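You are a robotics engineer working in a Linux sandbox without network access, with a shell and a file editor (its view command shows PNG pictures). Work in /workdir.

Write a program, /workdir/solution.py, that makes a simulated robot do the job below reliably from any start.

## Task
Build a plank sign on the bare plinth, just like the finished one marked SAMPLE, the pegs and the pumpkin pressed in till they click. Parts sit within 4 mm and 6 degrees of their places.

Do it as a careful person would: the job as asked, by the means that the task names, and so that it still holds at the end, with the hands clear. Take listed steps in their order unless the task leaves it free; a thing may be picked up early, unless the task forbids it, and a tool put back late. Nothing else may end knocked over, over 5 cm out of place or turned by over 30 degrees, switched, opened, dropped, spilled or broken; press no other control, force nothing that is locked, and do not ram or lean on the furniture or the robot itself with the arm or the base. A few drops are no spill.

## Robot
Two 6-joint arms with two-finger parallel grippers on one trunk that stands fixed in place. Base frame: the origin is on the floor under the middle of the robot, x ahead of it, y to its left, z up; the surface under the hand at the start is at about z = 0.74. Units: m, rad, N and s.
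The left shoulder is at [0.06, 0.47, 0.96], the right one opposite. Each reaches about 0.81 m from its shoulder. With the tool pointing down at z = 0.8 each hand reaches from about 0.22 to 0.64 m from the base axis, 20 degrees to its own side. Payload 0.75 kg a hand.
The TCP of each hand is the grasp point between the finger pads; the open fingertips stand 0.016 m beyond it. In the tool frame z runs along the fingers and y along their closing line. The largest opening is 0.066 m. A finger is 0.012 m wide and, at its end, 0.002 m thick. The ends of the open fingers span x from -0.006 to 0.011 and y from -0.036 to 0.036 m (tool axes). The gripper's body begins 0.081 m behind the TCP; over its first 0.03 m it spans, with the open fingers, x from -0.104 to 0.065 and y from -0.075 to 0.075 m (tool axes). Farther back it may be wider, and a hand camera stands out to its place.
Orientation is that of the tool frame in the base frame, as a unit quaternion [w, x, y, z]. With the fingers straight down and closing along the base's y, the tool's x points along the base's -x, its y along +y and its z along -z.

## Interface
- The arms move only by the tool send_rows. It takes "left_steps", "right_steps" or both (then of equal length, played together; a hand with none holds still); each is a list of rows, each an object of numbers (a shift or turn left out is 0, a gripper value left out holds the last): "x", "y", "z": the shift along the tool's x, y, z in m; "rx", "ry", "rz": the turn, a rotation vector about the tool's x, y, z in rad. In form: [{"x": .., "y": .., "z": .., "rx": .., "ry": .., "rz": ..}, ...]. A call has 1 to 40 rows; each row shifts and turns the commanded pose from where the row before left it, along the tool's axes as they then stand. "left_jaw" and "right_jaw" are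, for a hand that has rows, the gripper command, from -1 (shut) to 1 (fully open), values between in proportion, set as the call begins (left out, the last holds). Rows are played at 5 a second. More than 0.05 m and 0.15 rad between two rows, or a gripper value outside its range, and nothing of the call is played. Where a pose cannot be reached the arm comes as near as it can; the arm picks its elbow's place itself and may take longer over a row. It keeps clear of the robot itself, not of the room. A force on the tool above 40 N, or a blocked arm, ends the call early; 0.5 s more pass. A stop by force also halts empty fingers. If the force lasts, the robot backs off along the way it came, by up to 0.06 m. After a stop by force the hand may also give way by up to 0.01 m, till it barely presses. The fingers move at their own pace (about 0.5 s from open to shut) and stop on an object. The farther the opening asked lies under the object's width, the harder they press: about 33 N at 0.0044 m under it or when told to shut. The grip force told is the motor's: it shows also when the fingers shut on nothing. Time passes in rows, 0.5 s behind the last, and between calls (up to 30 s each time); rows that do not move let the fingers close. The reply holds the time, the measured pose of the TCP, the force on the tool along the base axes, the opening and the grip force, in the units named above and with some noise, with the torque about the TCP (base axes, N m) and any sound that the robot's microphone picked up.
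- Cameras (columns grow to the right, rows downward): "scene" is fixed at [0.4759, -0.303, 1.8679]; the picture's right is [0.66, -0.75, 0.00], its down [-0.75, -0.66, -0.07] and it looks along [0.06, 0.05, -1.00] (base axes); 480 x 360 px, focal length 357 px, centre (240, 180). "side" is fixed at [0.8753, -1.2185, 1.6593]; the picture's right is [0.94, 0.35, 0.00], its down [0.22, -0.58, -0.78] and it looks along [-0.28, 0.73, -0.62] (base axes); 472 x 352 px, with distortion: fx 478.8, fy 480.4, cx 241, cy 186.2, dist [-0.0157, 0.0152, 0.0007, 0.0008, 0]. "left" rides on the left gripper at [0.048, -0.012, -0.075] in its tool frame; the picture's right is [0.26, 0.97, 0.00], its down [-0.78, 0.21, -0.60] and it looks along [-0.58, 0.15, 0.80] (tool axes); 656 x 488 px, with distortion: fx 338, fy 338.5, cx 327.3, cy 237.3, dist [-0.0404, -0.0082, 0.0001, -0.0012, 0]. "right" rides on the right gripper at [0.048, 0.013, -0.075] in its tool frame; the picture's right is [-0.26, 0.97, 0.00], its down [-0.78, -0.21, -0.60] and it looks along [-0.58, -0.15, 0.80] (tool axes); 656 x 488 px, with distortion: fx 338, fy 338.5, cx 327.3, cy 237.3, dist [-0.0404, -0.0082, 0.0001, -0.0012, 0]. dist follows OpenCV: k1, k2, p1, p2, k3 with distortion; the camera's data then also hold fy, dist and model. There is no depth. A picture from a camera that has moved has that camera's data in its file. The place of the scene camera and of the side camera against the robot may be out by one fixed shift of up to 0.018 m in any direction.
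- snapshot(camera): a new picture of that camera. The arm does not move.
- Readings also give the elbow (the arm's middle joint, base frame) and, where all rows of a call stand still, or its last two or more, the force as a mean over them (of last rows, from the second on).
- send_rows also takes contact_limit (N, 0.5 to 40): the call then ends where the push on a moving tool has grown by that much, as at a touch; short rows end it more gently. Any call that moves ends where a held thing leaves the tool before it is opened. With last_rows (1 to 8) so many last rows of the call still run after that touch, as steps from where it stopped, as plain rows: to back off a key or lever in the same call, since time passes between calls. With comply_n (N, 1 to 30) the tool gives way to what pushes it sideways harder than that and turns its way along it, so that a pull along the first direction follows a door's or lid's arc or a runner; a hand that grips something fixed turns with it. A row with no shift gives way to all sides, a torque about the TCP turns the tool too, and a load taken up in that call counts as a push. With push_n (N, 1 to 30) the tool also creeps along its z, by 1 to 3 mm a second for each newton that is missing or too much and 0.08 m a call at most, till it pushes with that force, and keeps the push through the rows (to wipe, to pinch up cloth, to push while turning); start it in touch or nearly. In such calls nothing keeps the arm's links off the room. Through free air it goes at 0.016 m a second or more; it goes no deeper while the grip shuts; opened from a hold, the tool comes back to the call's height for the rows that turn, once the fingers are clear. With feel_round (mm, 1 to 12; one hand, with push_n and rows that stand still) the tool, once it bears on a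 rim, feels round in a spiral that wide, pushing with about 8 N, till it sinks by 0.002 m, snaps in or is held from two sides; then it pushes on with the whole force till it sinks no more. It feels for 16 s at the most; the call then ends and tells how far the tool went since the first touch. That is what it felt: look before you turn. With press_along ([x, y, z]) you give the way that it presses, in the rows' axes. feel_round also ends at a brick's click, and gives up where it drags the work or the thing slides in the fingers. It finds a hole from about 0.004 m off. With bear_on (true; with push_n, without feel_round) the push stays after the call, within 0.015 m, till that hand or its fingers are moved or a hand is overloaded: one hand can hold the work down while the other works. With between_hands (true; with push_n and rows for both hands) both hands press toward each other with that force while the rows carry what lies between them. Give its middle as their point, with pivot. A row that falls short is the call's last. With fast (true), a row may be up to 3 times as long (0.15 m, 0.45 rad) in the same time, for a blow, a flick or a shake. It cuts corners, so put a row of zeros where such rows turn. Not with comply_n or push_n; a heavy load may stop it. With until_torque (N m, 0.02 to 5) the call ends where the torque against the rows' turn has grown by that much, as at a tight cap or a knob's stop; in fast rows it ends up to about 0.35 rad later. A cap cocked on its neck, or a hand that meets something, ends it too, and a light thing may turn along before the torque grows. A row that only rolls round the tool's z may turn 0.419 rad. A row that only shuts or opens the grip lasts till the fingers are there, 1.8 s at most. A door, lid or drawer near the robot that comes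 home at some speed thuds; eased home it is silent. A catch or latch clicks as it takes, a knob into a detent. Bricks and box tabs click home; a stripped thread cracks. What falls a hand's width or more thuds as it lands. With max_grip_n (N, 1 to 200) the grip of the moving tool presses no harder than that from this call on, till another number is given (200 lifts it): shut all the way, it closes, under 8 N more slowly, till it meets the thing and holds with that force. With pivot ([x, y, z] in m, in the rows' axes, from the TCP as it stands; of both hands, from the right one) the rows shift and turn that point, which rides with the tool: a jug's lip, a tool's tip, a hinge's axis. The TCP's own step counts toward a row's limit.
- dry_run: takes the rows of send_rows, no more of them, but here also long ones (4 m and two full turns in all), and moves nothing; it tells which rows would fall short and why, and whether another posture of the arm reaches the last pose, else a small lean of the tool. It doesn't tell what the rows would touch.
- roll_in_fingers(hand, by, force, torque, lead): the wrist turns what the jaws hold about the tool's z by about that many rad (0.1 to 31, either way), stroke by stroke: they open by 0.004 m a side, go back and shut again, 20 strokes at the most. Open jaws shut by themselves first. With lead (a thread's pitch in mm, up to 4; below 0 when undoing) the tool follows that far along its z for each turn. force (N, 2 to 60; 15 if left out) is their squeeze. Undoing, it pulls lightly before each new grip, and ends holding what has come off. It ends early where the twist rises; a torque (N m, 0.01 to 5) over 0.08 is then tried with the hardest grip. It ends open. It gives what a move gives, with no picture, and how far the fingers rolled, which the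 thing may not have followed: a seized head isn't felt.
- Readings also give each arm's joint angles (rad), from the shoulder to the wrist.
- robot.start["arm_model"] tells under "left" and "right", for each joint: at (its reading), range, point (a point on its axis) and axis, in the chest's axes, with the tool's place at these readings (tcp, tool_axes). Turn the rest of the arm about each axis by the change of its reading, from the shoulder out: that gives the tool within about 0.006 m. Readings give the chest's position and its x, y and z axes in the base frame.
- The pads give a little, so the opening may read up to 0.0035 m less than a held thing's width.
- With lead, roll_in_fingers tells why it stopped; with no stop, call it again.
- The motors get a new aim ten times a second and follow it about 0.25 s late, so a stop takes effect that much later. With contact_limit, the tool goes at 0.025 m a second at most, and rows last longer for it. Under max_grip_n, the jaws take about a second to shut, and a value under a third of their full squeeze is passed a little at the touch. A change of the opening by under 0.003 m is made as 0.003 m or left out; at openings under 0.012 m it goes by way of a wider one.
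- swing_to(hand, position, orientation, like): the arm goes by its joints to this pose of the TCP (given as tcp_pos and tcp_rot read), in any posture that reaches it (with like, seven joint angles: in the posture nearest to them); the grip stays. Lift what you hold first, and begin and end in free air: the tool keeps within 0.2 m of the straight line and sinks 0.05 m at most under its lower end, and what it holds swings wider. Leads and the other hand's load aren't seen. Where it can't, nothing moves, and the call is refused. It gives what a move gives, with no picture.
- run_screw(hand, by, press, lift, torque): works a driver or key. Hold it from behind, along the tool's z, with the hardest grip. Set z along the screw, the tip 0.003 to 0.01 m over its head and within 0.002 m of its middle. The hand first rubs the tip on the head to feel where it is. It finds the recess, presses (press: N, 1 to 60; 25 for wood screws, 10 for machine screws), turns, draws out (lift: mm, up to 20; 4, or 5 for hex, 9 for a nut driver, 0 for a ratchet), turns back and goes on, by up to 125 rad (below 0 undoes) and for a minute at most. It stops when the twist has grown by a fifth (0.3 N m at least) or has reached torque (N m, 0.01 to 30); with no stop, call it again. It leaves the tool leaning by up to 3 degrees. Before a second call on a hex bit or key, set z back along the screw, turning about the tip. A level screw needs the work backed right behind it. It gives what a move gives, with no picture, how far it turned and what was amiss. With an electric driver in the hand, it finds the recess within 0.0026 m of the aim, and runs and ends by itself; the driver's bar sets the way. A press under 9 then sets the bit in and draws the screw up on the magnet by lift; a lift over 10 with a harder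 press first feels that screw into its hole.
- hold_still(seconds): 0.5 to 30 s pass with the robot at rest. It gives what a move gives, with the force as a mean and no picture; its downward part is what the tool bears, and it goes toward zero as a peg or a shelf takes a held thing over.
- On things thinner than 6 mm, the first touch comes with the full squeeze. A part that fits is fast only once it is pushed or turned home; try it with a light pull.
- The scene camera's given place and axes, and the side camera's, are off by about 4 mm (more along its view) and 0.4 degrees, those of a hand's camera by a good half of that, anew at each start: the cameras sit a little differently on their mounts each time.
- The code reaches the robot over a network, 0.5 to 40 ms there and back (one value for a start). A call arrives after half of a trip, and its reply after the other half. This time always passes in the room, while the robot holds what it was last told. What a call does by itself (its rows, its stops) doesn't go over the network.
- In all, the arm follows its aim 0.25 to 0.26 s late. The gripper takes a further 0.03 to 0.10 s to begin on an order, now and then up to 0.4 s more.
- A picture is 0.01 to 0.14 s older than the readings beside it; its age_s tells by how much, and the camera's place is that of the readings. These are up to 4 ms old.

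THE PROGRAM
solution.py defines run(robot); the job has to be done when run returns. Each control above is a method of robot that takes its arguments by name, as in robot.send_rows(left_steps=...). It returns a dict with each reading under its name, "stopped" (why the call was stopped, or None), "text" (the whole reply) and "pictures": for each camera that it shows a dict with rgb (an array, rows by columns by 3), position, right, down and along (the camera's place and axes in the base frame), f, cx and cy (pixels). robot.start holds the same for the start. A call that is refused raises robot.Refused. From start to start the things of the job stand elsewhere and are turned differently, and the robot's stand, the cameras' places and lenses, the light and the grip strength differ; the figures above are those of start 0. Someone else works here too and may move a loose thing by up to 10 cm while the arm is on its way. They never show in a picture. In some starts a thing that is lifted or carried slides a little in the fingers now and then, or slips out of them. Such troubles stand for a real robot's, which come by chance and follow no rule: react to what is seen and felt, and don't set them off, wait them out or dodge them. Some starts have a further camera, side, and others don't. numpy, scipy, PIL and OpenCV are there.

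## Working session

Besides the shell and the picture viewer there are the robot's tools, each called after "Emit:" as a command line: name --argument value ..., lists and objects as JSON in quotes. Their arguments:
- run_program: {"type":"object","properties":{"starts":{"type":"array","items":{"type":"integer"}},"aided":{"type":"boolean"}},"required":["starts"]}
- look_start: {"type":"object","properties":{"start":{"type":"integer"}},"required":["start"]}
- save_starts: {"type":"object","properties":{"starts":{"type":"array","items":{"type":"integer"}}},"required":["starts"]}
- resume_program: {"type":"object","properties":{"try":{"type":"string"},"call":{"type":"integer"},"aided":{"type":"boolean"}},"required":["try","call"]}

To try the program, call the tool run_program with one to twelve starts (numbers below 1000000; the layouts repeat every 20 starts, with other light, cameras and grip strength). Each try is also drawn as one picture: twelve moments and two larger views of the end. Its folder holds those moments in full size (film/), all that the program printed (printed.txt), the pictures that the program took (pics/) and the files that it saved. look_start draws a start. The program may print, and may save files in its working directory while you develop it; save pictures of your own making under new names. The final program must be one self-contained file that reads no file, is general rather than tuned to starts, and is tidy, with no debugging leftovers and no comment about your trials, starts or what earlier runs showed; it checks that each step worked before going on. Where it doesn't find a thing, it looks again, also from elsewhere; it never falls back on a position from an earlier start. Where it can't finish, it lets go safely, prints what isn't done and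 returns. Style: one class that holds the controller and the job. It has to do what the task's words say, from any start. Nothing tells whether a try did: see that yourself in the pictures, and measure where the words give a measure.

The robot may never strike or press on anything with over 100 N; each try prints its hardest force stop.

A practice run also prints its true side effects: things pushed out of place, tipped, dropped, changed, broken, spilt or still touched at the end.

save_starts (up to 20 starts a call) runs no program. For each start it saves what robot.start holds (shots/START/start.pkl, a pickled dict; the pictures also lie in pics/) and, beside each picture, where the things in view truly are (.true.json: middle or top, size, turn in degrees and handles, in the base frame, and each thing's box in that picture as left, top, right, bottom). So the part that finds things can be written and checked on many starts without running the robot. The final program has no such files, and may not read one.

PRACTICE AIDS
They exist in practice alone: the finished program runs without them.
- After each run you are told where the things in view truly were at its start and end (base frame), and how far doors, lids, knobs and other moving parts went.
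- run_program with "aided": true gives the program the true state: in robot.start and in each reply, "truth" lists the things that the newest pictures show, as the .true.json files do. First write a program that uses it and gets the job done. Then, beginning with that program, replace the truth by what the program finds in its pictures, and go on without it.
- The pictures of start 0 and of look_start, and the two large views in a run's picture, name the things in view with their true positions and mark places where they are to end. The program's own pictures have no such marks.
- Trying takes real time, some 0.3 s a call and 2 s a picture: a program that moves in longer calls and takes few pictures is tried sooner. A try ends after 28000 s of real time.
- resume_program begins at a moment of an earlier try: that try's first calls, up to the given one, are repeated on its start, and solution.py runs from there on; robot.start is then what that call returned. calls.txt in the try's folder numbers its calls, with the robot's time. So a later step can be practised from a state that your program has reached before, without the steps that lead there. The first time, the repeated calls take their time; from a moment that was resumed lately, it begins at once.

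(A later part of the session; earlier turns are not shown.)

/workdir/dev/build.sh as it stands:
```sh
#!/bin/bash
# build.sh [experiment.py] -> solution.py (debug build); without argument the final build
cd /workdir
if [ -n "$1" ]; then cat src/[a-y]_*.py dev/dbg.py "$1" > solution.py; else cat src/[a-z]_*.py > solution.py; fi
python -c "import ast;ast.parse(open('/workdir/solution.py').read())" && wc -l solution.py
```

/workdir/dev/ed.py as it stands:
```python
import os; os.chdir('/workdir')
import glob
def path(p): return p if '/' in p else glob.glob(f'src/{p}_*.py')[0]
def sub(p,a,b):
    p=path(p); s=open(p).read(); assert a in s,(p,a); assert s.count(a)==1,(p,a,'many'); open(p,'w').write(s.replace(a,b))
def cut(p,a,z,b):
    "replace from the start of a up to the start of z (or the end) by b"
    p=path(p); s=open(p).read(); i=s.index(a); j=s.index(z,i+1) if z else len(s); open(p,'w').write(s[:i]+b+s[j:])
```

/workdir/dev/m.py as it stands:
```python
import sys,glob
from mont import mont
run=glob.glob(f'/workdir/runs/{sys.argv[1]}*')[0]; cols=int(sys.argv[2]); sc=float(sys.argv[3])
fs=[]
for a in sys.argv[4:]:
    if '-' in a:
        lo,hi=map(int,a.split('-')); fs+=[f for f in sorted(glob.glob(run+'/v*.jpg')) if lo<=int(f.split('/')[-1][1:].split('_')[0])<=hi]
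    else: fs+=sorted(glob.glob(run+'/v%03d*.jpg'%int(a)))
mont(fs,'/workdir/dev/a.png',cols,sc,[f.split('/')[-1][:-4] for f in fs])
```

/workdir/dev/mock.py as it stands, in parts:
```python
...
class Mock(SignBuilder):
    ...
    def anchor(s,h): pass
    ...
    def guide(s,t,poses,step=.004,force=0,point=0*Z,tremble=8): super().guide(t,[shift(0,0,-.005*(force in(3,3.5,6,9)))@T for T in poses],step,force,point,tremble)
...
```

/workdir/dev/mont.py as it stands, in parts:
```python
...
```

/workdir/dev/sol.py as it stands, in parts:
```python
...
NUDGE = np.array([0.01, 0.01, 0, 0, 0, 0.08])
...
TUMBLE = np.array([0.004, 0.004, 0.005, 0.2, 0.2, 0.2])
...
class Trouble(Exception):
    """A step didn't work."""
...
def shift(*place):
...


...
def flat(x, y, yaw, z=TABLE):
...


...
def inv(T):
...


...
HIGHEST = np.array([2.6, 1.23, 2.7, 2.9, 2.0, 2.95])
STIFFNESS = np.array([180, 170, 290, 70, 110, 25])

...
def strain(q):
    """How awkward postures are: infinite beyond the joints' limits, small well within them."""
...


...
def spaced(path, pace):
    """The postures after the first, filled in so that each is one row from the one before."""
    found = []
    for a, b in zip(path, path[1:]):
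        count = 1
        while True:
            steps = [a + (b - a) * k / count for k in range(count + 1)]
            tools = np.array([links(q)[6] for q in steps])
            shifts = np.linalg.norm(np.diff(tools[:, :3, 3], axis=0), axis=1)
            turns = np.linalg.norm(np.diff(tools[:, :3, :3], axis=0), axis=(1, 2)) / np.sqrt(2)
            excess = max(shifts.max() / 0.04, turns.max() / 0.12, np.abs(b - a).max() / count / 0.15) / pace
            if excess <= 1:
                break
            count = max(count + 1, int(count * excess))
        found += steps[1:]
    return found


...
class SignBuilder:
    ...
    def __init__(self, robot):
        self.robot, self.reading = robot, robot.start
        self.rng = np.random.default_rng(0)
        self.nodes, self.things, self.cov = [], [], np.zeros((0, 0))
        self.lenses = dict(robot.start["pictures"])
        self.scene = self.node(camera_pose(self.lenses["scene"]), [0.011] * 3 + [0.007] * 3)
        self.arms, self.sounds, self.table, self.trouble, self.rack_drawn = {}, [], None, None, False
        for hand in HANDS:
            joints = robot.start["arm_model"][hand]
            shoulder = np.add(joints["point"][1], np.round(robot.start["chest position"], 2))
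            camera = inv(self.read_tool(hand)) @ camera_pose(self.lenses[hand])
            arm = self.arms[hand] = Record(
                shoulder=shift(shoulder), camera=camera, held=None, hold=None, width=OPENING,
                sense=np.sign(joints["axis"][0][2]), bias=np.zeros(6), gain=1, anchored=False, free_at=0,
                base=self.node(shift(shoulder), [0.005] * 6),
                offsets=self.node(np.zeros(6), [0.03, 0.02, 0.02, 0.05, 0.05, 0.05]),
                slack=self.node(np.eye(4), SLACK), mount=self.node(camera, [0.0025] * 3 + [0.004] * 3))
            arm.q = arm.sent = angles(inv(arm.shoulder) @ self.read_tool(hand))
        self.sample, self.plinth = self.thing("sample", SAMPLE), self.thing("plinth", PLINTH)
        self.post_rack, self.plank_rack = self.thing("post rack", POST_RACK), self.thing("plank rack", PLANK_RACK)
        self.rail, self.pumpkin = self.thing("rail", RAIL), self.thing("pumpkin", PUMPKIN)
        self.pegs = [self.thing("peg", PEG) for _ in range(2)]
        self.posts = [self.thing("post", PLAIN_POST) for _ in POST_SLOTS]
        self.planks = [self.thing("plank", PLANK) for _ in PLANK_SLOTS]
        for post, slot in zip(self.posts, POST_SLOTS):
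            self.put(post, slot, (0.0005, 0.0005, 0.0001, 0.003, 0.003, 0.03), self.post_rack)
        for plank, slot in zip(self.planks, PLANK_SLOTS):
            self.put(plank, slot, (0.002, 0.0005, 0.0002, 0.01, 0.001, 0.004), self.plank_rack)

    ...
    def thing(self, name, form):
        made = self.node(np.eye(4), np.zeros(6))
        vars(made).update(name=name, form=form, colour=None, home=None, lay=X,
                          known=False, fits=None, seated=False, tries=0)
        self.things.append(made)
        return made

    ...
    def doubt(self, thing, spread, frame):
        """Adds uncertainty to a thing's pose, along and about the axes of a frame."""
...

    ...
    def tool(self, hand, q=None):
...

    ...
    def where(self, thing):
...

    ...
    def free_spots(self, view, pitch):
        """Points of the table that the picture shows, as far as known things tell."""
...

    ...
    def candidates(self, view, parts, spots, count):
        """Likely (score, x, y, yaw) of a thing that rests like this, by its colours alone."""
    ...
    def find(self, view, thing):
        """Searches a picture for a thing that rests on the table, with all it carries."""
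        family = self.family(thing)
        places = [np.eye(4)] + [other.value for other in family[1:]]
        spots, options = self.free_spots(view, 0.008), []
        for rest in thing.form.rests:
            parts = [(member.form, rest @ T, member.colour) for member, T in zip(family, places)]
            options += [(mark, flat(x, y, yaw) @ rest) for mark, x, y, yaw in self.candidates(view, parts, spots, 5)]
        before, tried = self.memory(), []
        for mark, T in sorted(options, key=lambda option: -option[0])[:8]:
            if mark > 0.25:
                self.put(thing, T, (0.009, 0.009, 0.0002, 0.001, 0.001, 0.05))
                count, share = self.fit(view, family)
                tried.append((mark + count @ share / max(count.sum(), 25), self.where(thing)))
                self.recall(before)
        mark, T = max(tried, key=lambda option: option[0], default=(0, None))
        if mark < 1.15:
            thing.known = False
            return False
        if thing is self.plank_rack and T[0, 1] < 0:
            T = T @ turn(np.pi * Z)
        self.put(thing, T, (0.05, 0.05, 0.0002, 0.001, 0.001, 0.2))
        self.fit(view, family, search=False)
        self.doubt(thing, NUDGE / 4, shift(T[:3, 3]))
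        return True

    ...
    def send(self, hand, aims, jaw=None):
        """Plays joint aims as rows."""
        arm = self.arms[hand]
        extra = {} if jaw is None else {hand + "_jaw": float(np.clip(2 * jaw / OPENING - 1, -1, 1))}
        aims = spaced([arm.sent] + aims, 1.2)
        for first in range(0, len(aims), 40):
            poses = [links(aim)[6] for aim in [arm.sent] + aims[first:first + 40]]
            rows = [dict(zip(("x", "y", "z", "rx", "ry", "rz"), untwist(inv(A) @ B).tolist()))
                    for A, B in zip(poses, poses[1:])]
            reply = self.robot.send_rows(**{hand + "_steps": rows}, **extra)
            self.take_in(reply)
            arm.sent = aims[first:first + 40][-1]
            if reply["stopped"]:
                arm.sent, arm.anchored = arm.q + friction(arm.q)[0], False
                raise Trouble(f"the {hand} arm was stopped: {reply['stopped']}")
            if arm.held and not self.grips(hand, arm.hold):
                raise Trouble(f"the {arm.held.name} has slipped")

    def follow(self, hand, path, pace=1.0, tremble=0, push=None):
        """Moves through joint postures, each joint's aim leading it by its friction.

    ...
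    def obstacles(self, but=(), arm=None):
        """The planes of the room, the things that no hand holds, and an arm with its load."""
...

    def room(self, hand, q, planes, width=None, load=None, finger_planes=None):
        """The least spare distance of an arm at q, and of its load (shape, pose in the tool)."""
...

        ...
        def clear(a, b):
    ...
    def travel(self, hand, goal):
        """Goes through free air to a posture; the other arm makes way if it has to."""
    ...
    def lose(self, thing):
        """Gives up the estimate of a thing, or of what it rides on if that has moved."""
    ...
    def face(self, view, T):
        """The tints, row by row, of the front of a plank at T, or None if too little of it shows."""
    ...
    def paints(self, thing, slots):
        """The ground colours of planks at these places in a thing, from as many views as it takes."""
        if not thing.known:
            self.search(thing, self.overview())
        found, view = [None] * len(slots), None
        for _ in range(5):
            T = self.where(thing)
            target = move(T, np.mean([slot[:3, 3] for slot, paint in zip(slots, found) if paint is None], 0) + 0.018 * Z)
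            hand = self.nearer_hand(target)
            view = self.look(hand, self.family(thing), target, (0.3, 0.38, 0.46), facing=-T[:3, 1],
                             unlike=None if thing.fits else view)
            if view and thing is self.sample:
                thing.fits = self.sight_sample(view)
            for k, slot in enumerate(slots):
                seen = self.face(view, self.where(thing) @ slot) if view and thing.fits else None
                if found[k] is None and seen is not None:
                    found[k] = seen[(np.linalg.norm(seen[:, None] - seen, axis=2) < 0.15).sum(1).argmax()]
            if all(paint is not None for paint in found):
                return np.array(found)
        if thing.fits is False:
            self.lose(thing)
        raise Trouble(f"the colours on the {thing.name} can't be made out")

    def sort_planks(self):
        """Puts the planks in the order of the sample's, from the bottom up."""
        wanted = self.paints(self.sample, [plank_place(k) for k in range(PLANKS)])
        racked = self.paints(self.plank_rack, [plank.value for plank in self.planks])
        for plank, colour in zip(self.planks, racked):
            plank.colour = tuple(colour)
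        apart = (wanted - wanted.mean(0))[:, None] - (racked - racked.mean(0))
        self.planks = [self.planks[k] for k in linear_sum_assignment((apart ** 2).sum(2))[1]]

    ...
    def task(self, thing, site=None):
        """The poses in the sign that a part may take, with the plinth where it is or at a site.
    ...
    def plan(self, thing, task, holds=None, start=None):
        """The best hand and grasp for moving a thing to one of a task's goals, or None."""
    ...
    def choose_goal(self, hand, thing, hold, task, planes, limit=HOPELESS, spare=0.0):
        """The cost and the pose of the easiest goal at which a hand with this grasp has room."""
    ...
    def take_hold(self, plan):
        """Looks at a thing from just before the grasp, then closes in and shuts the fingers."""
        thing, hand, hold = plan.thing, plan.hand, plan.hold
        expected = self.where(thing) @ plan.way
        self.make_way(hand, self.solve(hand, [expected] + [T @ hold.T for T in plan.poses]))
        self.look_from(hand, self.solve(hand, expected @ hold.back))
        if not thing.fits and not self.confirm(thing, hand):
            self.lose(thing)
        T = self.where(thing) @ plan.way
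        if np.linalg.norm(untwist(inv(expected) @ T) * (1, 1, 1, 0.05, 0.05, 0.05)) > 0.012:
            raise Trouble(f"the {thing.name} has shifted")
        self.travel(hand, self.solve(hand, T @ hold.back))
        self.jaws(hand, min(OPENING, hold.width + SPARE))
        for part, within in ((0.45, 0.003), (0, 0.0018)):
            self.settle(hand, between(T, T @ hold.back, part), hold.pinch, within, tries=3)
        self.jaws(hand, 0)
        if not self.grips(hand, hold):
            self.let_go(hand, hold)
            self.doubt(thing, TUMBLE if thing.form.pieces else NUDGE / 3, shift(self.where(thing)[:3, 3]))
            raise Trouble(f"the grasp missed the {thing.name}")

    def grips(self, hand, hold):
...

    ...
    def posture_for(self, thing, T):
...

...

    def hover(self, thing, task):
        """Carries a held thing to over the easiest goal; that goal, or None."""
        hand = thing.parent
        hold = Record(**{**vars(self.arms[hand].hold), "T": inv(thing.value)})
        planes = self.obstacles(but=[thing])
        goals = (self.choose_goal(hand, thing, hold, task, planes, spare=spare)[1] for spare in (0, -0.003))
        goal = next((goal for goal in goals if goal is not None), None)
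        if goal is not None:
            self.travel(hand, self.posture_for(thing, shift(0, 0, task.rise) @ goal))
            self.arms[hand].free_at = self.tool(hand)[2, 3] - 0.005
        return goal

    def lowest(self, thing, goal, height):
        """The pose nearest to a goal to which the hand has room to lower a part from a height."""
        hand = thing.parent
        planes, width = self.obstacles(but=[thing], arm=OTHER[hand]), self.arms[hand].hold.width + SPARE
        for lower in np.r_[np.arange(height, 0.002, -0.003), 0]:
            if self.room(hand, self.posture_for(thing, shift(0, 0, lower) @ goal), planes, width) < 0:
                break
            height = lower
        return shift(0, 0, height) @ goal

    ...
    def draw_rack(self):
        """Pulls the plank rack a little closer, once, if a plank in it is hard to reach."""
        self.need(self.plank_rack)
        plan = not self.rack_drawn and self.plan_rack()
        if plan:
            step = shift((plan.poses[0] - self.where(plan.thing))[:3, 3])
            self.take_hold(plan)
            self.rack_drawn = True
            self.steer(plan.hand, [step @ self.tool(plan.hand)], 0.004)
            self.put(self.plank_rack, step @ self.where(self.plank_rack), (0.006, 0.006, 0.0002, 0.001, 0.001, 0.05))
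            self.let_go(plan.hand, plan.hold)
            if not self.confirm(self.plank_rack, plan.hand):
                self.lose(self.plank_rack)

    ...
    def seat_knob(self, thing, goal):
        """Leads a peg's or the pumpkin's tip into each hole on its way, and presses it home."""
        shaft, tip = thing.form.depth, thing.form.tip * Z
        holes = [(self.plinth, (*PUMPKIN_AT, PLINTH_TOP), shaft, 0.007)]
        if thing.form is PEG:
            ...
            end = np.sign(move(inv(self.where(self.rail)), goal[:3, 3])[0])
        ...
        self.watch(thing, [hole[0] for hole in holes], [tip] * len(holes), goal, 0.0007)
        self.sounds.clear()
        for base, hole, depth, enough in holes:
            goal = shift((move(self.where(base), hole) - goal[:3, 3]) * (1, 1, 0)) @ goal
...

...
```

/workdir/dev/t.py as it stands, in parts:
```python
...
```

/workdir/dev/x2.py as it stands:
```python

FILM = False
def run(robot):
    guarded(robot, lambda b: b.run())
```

```bash
cd /workdir; cp -r src src_ctx9_start; cd dev; cat > e_.py <<'E'
from ed import *
# 1 joint ranges, re-anchor, higher approach
sub('a','STIFFNESS =','AIM_RANGE = np.array([[-3.04, -1.8, 0.36, -3.04, 0.1, -3.04], [3.04, 1.21, 3.09, 3.04, 2.18, 3.04]])\nSTIFFNESS =')
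sub('f','aims = spaced([arm.sent] + aims, 1.2)','aims = spaced([arm.sent, *np.clip(aims, *AIM_RANGE)], 1.2)')
sub('f','''            if arm.held and not self.grips(hand, arm.hold):
                raise Trouble(f"the {arm.held.name} has slipped")
''','''            if arm.held and not self.grips(hand, arm.hold):
                raise Trouble(f"the {arm.held.name} has slipped")
            if "out of reach" in reply["text"]:
                self.anchor(hand)
''')
cut('i','    def hover(self','    def lowest(self','''    def held_goal(self, thing, task):
        """The easiest goal at which the hand has room with a thing as it sits in the fingers, or None."""
        hold = Record(**{**vars(self.arms[thing.parent].hold), "T": inv(thing.value)})
        planes = self.obstacles(but=[thing])
        goals = (self.choose_goal(thing.parent, thing, hold, task, planes, spare=spare)[1] for spare in (0, -0.003))
        return next((goal for goal in goals if goal is not None), None)

    def hover(self, thing, task):
        """Carries a held thing to over the easiest goal, and down to it; that goal, or None."""
        hand, goal = thing.parent, self.held_goal(thing, task)
        if goal is not None:
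            planes, T = self.obstacles(but=[thing]), shift(0, 0, task.rise) @ goal
            highs = [self.posture_for(thing, shift(0, 0, more) @ T) for more in (0.035, 0.02, 0.01, 0)]
            self.travel(hand, next((q for q in highs if strain(q) < 4 and self.room(hand, q, planes) > 0), highs[-1]))
            self.guide(thing, [T], 0.01, tremble=4)
            self.arms[hand].free_at = self.tool(hand)[2, 3] - 0.005
        return goal

''')
# 5 room after measuring
sub('i','''        self.sounds.clear()
''','''        if self.held_goal(thing, Record(**{**vars(self.task(thing)), "goals": goal[None]})) is None:
            raise Trouble(f"the fingers have no room with the {thing.name} as it is held")
        self.sounds.clear()
''')
# 2 colours
sub('g','"""The ground colours of planks at these places in a thing, from as many views as it takes."""','"""The tints of the fronts of planks at these places in a thing, from as many views as it takes."""')
sub('g','''                seen = self.face(view, self.where(thing) @ slot) if view and thing.fits else None
                if found[k] is None and seen is not None:
                    found[k] = seen[(np.linalg.norm(seen[:, None] - seen, axis=2) < 0.15).sum(1).argmax()]
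''','''                if found[k] is None and view and thing.fits:
                    found[k] = self.face(view, self.where(thing) @ slot)
''')
sub('g','return np.array(found)','return found')
cut('g','        for plank, colour in zip(self.planks, racked):','        self.planks = [','''        cast = np.mean([a.mean(0) - b.mean(0) for a, b in zip(wanted, racked)], 0)
        apart = [[np.linalg.norm(a[:, None] - b - cast, axis=2).mean() for b in racked] for a in wanted]
        for plank, seen in zip(self.planks, racked):
            plank.colour = tuple(np.median(seen, 0))
''')
sub('g','linear_sum_assignment((apart ** 2).sum(2))','linear_sum_assignment(apart)')
# 3 re-finding
sub('e','''        spots, options = self.free_spots(view, 0.008), []
''','''        spots, crowded = self.free_spots(view, 0.008), 0.04 * sum(member.seated for member in family)
        options = [(0.45, thing.value)] if thing.value[2, 3] > 0 else []
''')
sub('e','options += [(mark, flat(x, y, yaw) @ rest) for mark, x, y, yaw in self.candidates(view, parts, spots, 5)]',
 'options += [(mark + crowded, flat(x, y, yaw) @ rest)\n                        for mark, x, y, yaw in self.candidates(view, parts, spots, 5)]')
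# 4 rack pull, missed grasps
sub('i','[step @ self.tool(plan.hand)], 0.004)','[step @ self.tool(plan.hand)], 0.004, push=(-4 * Z, plan.hold.pinch))')
sub('i','''            self.doubt(thing, TUMBLE if thing.form.pieces else NUDGE / 3, shift(self.where(thing)[:3, 3]))
''','''            thing.misses += 1
            if thing.misses % 2 == 0:
                thing.home = None
                self.lose(thing)
            self.doubt(thing, TUMBLE if thing.form.pieces else NUDGE / 3, shift(self.where(thing)[:3, 3]))
''')
sub('d','tries=0)','tries=0, misses=0)')
E
python e_.py; cd ..; python dev/t.py; sed -n 1,200p dev/mock.py | head -80; cat dev/mockall.sh
```

```text
"""Ideal-robot test of the planning on the saved layouts (optionally jittered)."""
from t import *
import traceback
class Mock(SignBuilder):
    def __init__(s,lay,seed=0,jit=0):
        st=pickle.load(open(f'/workdir/shots/{lay}/start.pkl','rb')); super().__init__(Record(start=st,Refused=KeyError))
        s.out=[]; s.rows=0; s.calls=0; s.snaps=0; r=np.random.default_rng(seed*100+lay); TR=truth(lay)
        get=lambda n:[t for t in TR if n in t['name']]
        P=lambda t:flat(*t['centre'][:2],np.radians(t['yaw']))
        pr=P(get('green plank')[0]); a,b=sorted(get('grooved post'),key=lambda t:-t['centre'][1])
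        qr=flat(*(np.add(a['centre'],b['centre'])[:2]/2),np.radians(b['yaw']))@shift(0,-.05,0)
        sp=np.full(6,1e-4); s.cov*=1e-2
        s.put(s.plank_rack,pr,sp); s.put(s.post_rack,qr,sp); s.put(s.plinth,P(get('bare')[0]),sp)
        s.put(s.sample,flat(max(.79,pr[0,3]+.26),pr[1,3]+.02,np.radians(-78)),sp); s.put(s.rail,P(get('rail')[0])@RAIL.rests[0],sp)
        s.posts[0].value=s.posts[0].value@turn(-np.pi/2*Z)
        for p in s.posts: p.form=POST
        s.planks=[s.planks[k] for k in(2,4,0,3,1)]
        for th,L in((s.pegs[0],get('cream')[:1]),(s.pegs[1],get('cream')[1:]),([s.pumpkin][0],get('orange wooden'))):
            t=L[0] if L else dict(centre=[.4,-.62,.76],tilt=84)
            for _ in range(50):
                T=flat(*t['centre'][:2],r.uniform(-np.pi,np.pi))@th.form.rests[2 if t['tilt']<20 else 0]
                T=T@shift(0,0,.012 if th.form is PEG else .004)
                if t['centre'][2]>.772 and t['tilt']>20: T=shift(0,0,.016)@T
                if gap(th.form,T,planes_of(s.placed(s.present())))>-.001: break
            s.put(th,T,sp)
        s.table=np.zeros(MAP_SIZE,np.uint8); s.table[50:345,48:235]=1
        for h,a in s.arms.items(): a.q=a.sent=s.resting(h); a.anchored=True
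    def say(s,*a): s.out.append(' '.join('%.2f'%x if isinstance(x,(float,np.floating)) else str(x) for x in a))
    def follow(s,hand,path,pace=1.,tremble=0,push=None):
        a=s.arms[hand]; s.rows+=len(spaced([a.q]+list(path),pace))+max(2,tremble); s.calls+=1; a.q=a.sent=path[-1]; s.sounds.append('snap')
    def jaws(s,hand,w): s.arms[hand].width=w or s.grip-.002; s.rows+=2; s.calls+=1
    def snap(s,c): s.snaps+=1; return Record(camera=c,lens=s.lenses[c],q=s.arms[c].q,width=s.arms[c].width)
    def study(s,v):
        G=s.present(but=[s.sample]); m=s.outline(v,G)
        for t in G: t.fits=None
        if m is not None:
            gain=weighed(m,m.weight)@m.across@s.cov; s.cov=s.cov-s.cov@np.linalg.solve(np.eye(len(gain))+gain,gain)
            for t,n in zip(G,np.bincount(m.owner,minlength=len(G))): t.fits=True if n>=14 else None
        return v
    def take_hold(s,p):
        s.grip=p.hold.width; T=s.where(p.thing)@p.way
        skew=0 if p.thing.form.pieces else np.degrees(untwist(inv(p.hold.T)@p.way)[3])
        s.say(' ',p.thing.name[:3]+p.thing.name[-1],p.hand[0],'c%.1f'%getattr(p,'cost',0),'t%.0f'%np.degrees(np.arccos(-np.clip(p.hold.T[2,2],-1,1))),*(['SKEW%.0f'%skew] if abs(skew)>1 else []),*(['cl%.0f'%np.degrees(np.arcsin(T[2,1]))] if p.thing.form.pieces and abs(T[2,1])>.1 else []))
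        super().take_hold(p)
    def park(s,t,*a): s.say('| PARK'); super().park(t,*a); s.say('->%.2f,%.2f'%tuple(s.where(t)[:2,3]))
    def overview(s): pass
    def search(s,t,v): t.known=True; s.say('!!SEARCH',t.name)
    def drag(s,way): s.say('| DRAG',len(way),'->%.2f %.2f %.0f'%(*way[-1][:2,3],np.degrees(yaw_of(way[-1])))); super().drag(way)
    def mount(s,t): s.say('|'); super().mount(t)
    def survey(s): pass
    def anchor(s,h): pass
    def attempt(s,*a):
        r=super().attempt(*a)
        if not r and s.trouble is not getattr(s,'last',0): s.last=s.trouble; s.say('!!',str(s.trouble))
        return r
    def guide(s,t,poses,step=.004,force=0,point=0*Z,tremble=8): super().guide(t,[shift(0,0,-.005*(force in(3,3.5,6,9)))@T for T in poses],step,force,point,tremble)
    def route(s,h,g,pl):
        r=super().route(h,g,pl); a=s.arms[h]
        if r is None: s.say('NOROUTE',*[s.room(h,q,pl,load=a.held and (a.held.form,a.held.value))*1e3 for q in(a.q,g)],a.width*1e3,s.tool(h)[:3,3],s.tool(h,g)[:3,3])
        return r
if __name__=='__main__':
    seed=int(sys.argv[1])
    for lay in map(int,sys.argv[2:]):
        b=Mock(lay,seed); t0=time.time()
        try: b.build(); res='ok' if all(t.seated for t in b.pegs+[b.pumpkin]) else 'KNOBS'
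        except Trouble as e: res='FAIL '+str(e)+' @'+'>'.join(f.name for f in traceback.extract_tb(e.__traceback__)[2:] if 'sol.py' in f.filename)
        print(lay,res,'cpu %.0f sim %.0f snaps %d'%(time.time()-t0,b.rows*.2+b.calls*.5,b.snaps),' '.join(b.out).replace('   ',' ') if res!="ok" or os.environ.get("V") else " ".join(o for o in b.out if "|" in o and len(o)>1 or "!!" in o or "SKEW" in o),flush=True)
#!/bin/bash
cd /workdir; export OMP_NUM_THREADS=1 OPENBLAS_NUM_THREADS=1; python dev/t.py
python dev/mock.py $1 0 1 2 3 4 5 6 7 8 9 > dev/o1.txt 2>&1 & sleep 1
python dev/mock.py $1 10 11 12 13 14 15 16 17 18 19 > dev/o2.txt 2>&1; wait; cat dev/o1.txt dev/o2.txt
```

```bash
cd /workdir; export OMP_NUM_THREADS=1 OPENBLAS_NUM_THREADS=1; (python dev/mock.py 1 0 > dev/o1.txt 2>&1 &  python dev/mock.py 1 18 > dev/o2.txt 2>&1; wait); cat dev/o1.txt dev/o2.txt; dev/build.sh dev/x2.py; wc -l solution.py
```

```text
0 ok cpu 110 sim 641 snaps 54 | PARK | PARK | DRAG 20 ->0.35 -0.03 152   plak l c2.9 t20 SKEW20   plak l c1.9 t20 SKEW8 | PARK
18 ok cpu 107 sim 642 snaps 52 | DRAG 21 ->0.28 0.03 95 | PARK !! the pumpkin is not where it should be !!SEARCH pumpkin | PARK !! the pumpkin can't be moved to a better place | PARK   plak l c2.7 t0 SKEW24   plak l c1.5 t0 SKEW12 | PARK
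2480 solution.py
2480 solution.py
```

Emit:
run_program --starts '[40,78,42,47]' --aided true

```text
start 40: the program ran to its end; ended at 1062 s after 380 calls; force stops 0; side effects: none; picture: runs/043_start40/film.png
truly, at the start (base frame, m): bare sign plinth middle [0.633, -0.251, 0.753], turned 167.0 degrees; grooved post middle [0.547, -0.42, 0.856], turned 178.0 degrees; grooved post middle [0.544, -0.51, 0.856], turned -92.0 degrees; green plank middle [0.445, 0.119, 0.764], turned -116.0 degrees; orange plank middle [0.538, 0.073, 0.764], turned -116.0 degrees; white plank middle [0.352, 0.165, 0.764], turned -116.0 degrees; red plank middle [0.492, 0.096, 0.764], turned -116.0 degrees; yellow plank middle [0.398, 0.142, 0.764], turned -116.0 degrees; sign cap rail middle [0.423, -0.215, 0.748], turned 103.0 degrees; cream pumpkin peg middle [0.335, -0.114, 0.754], turned 62.0 degrees; cream pumpkin peg middle [0.445, -0.678, 0.754], turned -60.0 degrees; orange wooden pumpkin middle [0.371, -0.27, 0.758], turned -170.0 degrees; plank rack middle [0.445, 0.119, 0.746], turned -116.0 degrees; post and peg rack middle [0.496, -0.464, 0.758], turned -92.0 degrees; finished sample sign middle [0.801, 0.1, 0.867], turned -50.0 degrees
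truly, at the end (base frame, m): bare sign plinth middle [0.348, -0.031, 0.753], turned 151.0 degrees; grooved post middle [0.25, -0.002, 0.846], turned -29.0 degrees; grooved post middle [0.425, -0.099, 0.846], turned 152.0 degrees; green plank middle [0.338, -0.051, 0.784], turned 151.0 degrees; orange plank middle [0.337, -0.05, 0.82], turned 151.0 degrees; white plank middle [0.338, -0.051, 0.856], turned 151.0 degrees; red plank middle [0.338, -0.051, 0.892], turned 151.0 degrees; yellow plank middle [0.337, -0.051, 0.928], turned 151.0 degrees; sign cap rail middle [0.337, -0.05, 0.955], turned 151.0 degrees; cream pumpkin peg middle [0.428, -0.101, 0.962], turned -101.0 degrees; cream pumpkin peg middle [0.247, 0.0, 0.962], turned -74.0 degrees; orange wooden pumpkin middle [0.287, 0.033, 0.777], turned -41.0 degrees; post and peg rack middle [0.496, -0.464, 0.758], turned -92.0 degrees
The sign is built.
[]
calls 380 sim 1062 real 1564 cpu 148

start 78: the program ran to its end; ended at 714 s after 244 calls; force stops 0; side effects: none; picture: runs/043_start78/film.png
truly, at the start (base frame, m): bare sign plinth middle [0.402, -0.121, 0.753], turned -17.0 degrees; grooved post middle [0.563, -0.457, 0.856], turned -159.0 degrees; grooved post middle [0.594, -0.542, 0.856], turned -69.0 degrees; green plank middle [0.56, 0.138, 0.764], turned -113.0 degrees; orange plank middle [0.655, 0.097, 0.764], turned -113.0 degrees; white plank middle [0.464, 0.179, 0.764], turned -113.0 degrees; red plank middle [0.608, 0.117, 0.764], turned -113.0 degrees; yellow plank middle [0.512, 0.158, 0.764], turned -113.0 degrees; sign cap rail middle [0.329, -0.398, 0.748], turned 77.0 degrees; cream pumpkin peg middle [0.668, -0.219, 0.754], turned -110.0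 degrees; cream pumpkin peg middle [0.466, -0.253, 0.754], turned 25.0 degrees; orange wooden pumpkin middle [0.679, -0.57, 0.762], turned 16.0 degrees; plank rack middle [0.56, 0.138, 0.746], turned -113.0 degrees; post and peg rack middle [0.532, -0.517, 0.758], turned -69.0 degrees
truly, at the end (base frame, m): bare sign plinth middle [0.286, 0.042, 0.753], turned 94.0 degrees; grooved post middle [0.257, 0.14, 0.846], turned -86.0 degrees; grooved post middle [0.272, -0.06, 0.846], turned 94.0 degrees; green plank middle [0.264, 0.04, 0.784], turned 94.0 degrees; orange plank middle [0.636, 0.111, 0.764], turned -113.0 degrees; white plank middle [0.435, 0.198, 0.764], turned -113.0 degrees; red plank middle [0.579, 0.134, 0.764], turned -113.0 degrees; yellow plank middle [0.483, 0.175, 0.764], turned -113.0 degrees; sign cap rail middle [0.329, -0.398, 0.748], turned 77.0 degrees; cream pumpkin peg middle [0.668, -0.219, 0.754], turned -110.0 degrees; cream pumpkin peg middle [0.464, -0.248, 0.754], turned 97.0 degrees; orange wooden pumpkin middle [0.306, 0.129, 0.777], turned 27.0 degrees; post and peg rack middle [0.532, -0.517, 0.758], turned -69.0 degrees
Not set in: plank, plank, plank, plank, rail, peg, peg (the plank can't be moved to a better place).
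['70:the pumpkin is not where it should be', "77:the pumpkin can't be moved to a better place", '153:the pumpkin has shifted', '212:the grasp missed the plank', '219:the plank is not where it should be', "242:the plank can't be moved to a better place"]
calls 244 sim 714 real 968 cpu 133

start 42: the program ran to its end; ended at 1150 s after 433 calls; force stops 0; side effects: none; picture: runs/043_start42/film.png
truly, at the start (base frame, m): bare sign plinth middle [0.637, 0.091, 0.753], turned -5.0 degrees; grooved post middle [0.606, -0.154, 0.856], turned 157.0 degrees; grooved post middle [0.572, -0.237, 0.856], turned -113.0 degrees; green plank middle [0.506, 0.375, 0.764], turned -77.0 degrees; orange plank middle [0.607, 0.398, 0.764], turned -77.0 degrees; white plank middle [0.404, 0.353, 0.764], turned -77.0 degrees; red plank middle [0.557, 0.387, 0.764], turned -77.0 degrees; yellow plank middle [0.455, 0.364, 0.764], turned -77.0 degrees; sign cap rail middle [0.32, 0.077, 0.748], turned 27.0 degrees; cream pumpkin peg middle [0.363, -0.111, 0.754], turned -135.0 degrees; cream pumpkin peg middle [0.31, -0.261, 0.754], turned 20.0 degrees; orange wooden pumpkin middle [0.256, 0.051, 0.778], turned 159.0 degrees; post and peg rack middle [0.543, -0.176, 0.758], turned -113.0 degrees; plank rack middle [0.506, 0.375, 0.746], turned -77.0 degrees
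truly, at the end (base frame, m): bare sign plinth middle [0.363, 0.035, 0.753], turned 24.0 degrees; grooved post middle [0.445, 0.097, 0.846], turned -155.0 degrees; grooved post middle [0.263, 0.014, 0.846], turned 24.0 degrees; green plank middle [0.355, 0.055, 0.784], turned 24.0 degrees; orange plank middle [0.355, 0.056, 0.82], turned 24.0 degrees; white plank middle [0.355, 0.056, 0.856], turned 24.0 degrees; red plank middle [0.355, 0.056, 0.892], turned 24.0 degrees; yellow plank middle [0.355, 0.056, 0.928], turned 24.0 degrees; sign cap rail middle [0.355, 0.055, 0.955], turned -156.0 degrees; cream pumpkin peg middle [0.26, 0.013, 0.962], turned -54.0 degrees; cream pumpkin peg middle [0.449, 0.098, 0.962], turned -81.0 degrees; orange wooden pumpkin middle [0.451, 0.047, 0.777], turned 179.0 degrees
The sign is built.
["371:the peg doesn't find its hole"]
calls 433 sim 1150 real 1873 cpu 148

start 47: the program ran to its end; ended at 1042 s after 373 calls; force stops 0; side effects: none; picture: runs/043_start47/film.png
truly, at the start (base frame, m): bare sign plinth middle [0.465, 0.094, 0.753], turned 0.0 degrees; grooved post middle [0.397, -0.252, 0.856], turned -158.0 degrees; grooved post middle [0.431, -0.336, 0.856], turned -68.0 degrees; green plank middle [0.456, 0.31, 0.764], turned -77.0 degrees; orange plank middle [0.558, 0.333, 0.764], turned -77.0 degrees; white plank middle [0.355, 0.288, 0.764], turned -77.0 degrees; red plank middle [0.507, 0.322, 0.764], turned -77.0 degrees; yellow plank middle [0.406, 0.299, 0.764], turned -77.0 degrees; sign cap rail middle [0.3, -0.066, 0.748], turned 140.0 degrees; cream pumpkin peg middle [0.59, -0.124, 0.754], turned 167.0 degrees; cream pumpkin peg middle [0.487, -0.09, 0.754],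 turned 167.0 degrees; orange wooden pumpkin middle [0.68, -0.07, 0.762], turned -65.0 degrees; plank rack middle [0.456, 0.31, 0.746], turned -77.0 degrees; post and peg rack middle [0.368, -0.313, 0.758], turned -68.0 degrees
truly, at the end (base frame, m): bare sign plinth middle [0.366, 0.038, 0.753], turned 1.0 degrees; grooved post middle [0.265, 0.058, 0.846], turned 1.0 degrees; grooved post middle [0.465, 0.063, 0.846], turned -178.0 degrees; green plank middle [0.366, 0.06, 0.784], turned 1.0 degrees; orange plank middle [0.365, 0.06, 0.82], turned 1.0 degrees; white plank middle [0.365, 0.061, 0.856], turned 2.0 degrees; red plank middle [0.366, 0.06, 0.892], turned 2.0 degrees; yellow plank middle [0.366, 0.06, 0.928], turned 2.0 degrees; sign cap rail middle [0.366, 0.061, 0.955], turned 2.0 degrees; cream pumpkin peg middle [0.469, 0.063, 0.963], turned -57.0 degrees; cream pumpkin peg middle [0.261, 0.058, 0.962], turned -172.0 degrees; orange wooden pumpkin middle [0.451, 0.015, 0.777], turned -6.0 degrees
The sign is built.
['86:the pumpkin is not where it should be', "93:the pumpkin can't be moved to a better place"]
calls 373 sim 1042 real 1544 cpu 157
```

View /workdir/runs/043_start40/film.png

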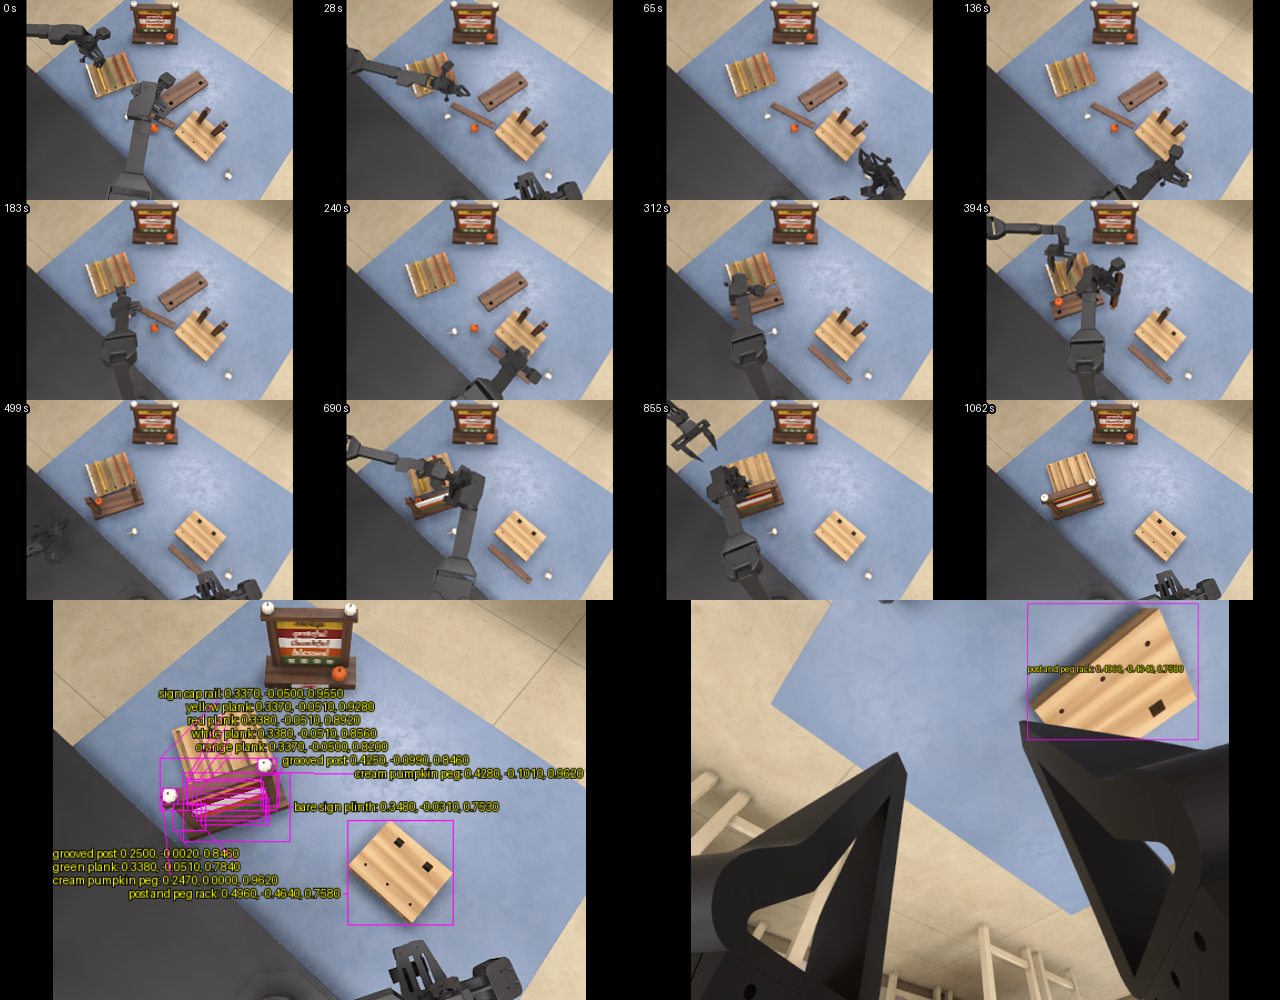

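```bash
cd /workdir; grep -n "draw_rack" -A14 runs/043_start78/log.txt | cut -c1-150 | head -40; awk '/mount plank/{c++} c>=2' runs/043_start78/log.txt | cut -c1-170 | head -50
```

```text
45:> draw_rack @44 t=158
46-  hold left cost 0.2 at [ 0.  0. 26.] z [ 0.  0. -1.] y [ 0. -1.  0.] skew 0
47-  see 46 left d 0.6mm 0.1deg ok: 5 bad: []
48-  settle 48 tries 1 left 0.9
49-  settle 49 tries 1 left 0.5
50-  shut 50 w 6.8 grip 33.100
51-  see 56 left d 1.4mm 0.3deg ok: 9 bad: []
52-> draw_near @56 t=190
53-> drag @56 t=190
54-  hold right cost 0.0 at [-100.    40.8   24. ] z [ 0.  0. -1.] y [0. 1. 0.] skew 0
55-  see 58 right d 0.8mm 0.2deg ok: 2 bad: []
56-  settle 61 tries 1 left 1.0
57-  settle 62 tries 1 left 0.9
58-  shut 63 w 18.4 grip 32.900
59-  see 70 right d 0.4mm 0.0deg ok: 8 bad: []
60:> draw_rack @70 t=226
61-> mount pumpkin @70 t=226
62-> park pumpkin @70 t=226
63-! park Blocked("the pumpkin can't be moved to a better place")
64-!! 70 the pumpkin is not where it should be @ mount>mount>fetch>lose
65-> recover left @70 t=226
66-> recover right @70 t=226
67-> mount pumpkin @70 t=226
68-> at_home pumpkin @70 t=226
69-< at_home False cpu 0.0
70-> search pumpkin @73 t=245
71-  see 75 right d 0.4mm 0.0deg ok: 3 bad: []
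72-  see 77 right d 0.6mm 0.1deg ok: 8 bad: []
73-> fit_part pumpkin @77 t=258
74-< fit_part (True, array([ 0.685, -0.561,  0.762]), array([-0.478,  0.871,  0.117])) cpu 3.2
> mount plank @201 t=593
> pick @201 t=593
  hold left cost 2.9 at [ 0.  0. 26.] z [ 0.  0. -1.] y [ 0. -1.  0.] skew 27
  see 203 left d 0.5mm 0.0deg ok: 3 bad: []
  settle 206 tries 1 left 1.4
  settle 209 tries 3 left 6.6
  shut 210 w 0.0 grip 25.500
! pick Trouble('the grasp missed the plank')
!! 212 the grasp missed the plank @ mount>mount>fetch>pick>grab>take_hold>take_hold
> recover left @212 t=617
> recover right @212 t=617
> mount plank @212 t=617
> pick @212 t=617
  hold left cost 3.2 at [-15.   0.  26.] z [ 0.  0. -1.] y [ 0. -1.  0.] skew 27
  see 214 left d 0.0mm 0.0deg ok: 2 bad: ['plank']
  see 217 left d 0.3mm 0.0deg ok: 3 bad: ['plank']
  see 219 left d 0.3mm 0.3deg ok: 6 bad: ['plank']
! pick Trouble('the plank is not where it should be')
!! 219 the plank is not where it should be @ mount>mount>fetch>pick>grab>take_hold>take_hold>lose
> recover left @219 t=627
> recover right @219 t=627
> mount plank @219 t=627
> at_home plank @219 t=627
  see 220 left d 0.4mm 0.1deg ok: 4 bad: ['plank', 'plank', 'plank', 'plank']
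  see 222 left d 0.2mm 0.0deg ok: 3 bad: ['plank', 'plank']
  see 224 left d 0.2mm 0.1deg ok: 2 bad: ['plank rack', 'plank', 'plank', 'plank', 'plank']
< at_home False cpu 3.6
> search plank @228 t=653
  see 230 right d 0.2mm 0.0deg ok: 3 bad: []
  see 232 right d 0.6mm 0.0deg ok: 4 bad: []
  see 234 right d 0.3mm 0.0deg ok: 3 bad: []
> fit_part plank @234 t=666
< fit_part (False, array([ 0.362, -0.371,  0.744]), array([-0.983,  0.185,  0.   ])) cpu 6.1
  see 236 left d 0.2mm 0.1deg ok: 3 bad: []
  see 238 left d 0.2mm 0.1deg ok: 8 bad: ['plank']
  see 240 left d 0.4mm 0.0deg ok: 3 bad: []
> fit_part plank @240 t=690
< fit_part (True, array([0.626, 0.116, 0.751]), array([ 0.668, -0.277,  0.691])) cpu 5.7
> orient plank @240 t=690
  see 242 left d 1.0mm 0.1deg ok: 4 bad: []
> park plank @242 t=701
! park Blocked("the plank can't be moved to a better place")
!! 242 the plank can't be moved to a better place @ mount>mount>fetch>park
> recover left @242 t=701
> recover right @242 t=701
```

```bash
cd /workdir/dev; python m.py 043_start78 3 0.8 203 214 217 219 238 240; grep -n "" ../runs/043_start78/calls.txt | sed -n 203,214p | cut -c1-220; cat k8.py
```

```text
203:203 599.7 s snapshot
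204:204 601.0 s send_rows
205:205 602.0 s send_rows
206:206 604.7 s send_rows
207:207 607.4 s send_rows
208:208 610.0 s send_rows
209:209 612.5 s send_rows
210:210 613.6 s send_rows
211:211 614.7 s send_rows
212:212 616.9 s send_rows
213:213 618.2 s send_rows
214:214 618.2 s snapshot
from mock import *
for lay in range(20):
    b=Mock(lay,3); out=[]
    t=b.planks[1]; T=b.where(t); planes=b.obstacles(but=[t]); own=planes_of([(t.form,T)])
    opts=[]
    for h in HANDS:
        for hold in PLANK.grasps:
            c=hold.costs+b.effort(h,hold,T@hold.ways,.04)
            opts+=[(c[k],h,hold,k) for k in range(len(c)) if np.isfinite(c[k])]
    opts.sort(key=lambda o:o[0]); ok=next((o for o in opts[:300] if b.fits_in(o[1],o[2],T@o[2].ways[o[3]],.04,planes,own)),None)
    print(lay,T[:2,3],'yaw %.0f'%np.degrees(yaw_of(T)),'dist %.3f'%np.linalg.norm(T[:2,3]-[.06,.47]),len(opts),'best %.1f'%(opts[0][0] if opts else 99), ok and ('%.1f'%ok[0],ok[1],(ok[3]-8)*4,ok[2].T[:3,2]))
```

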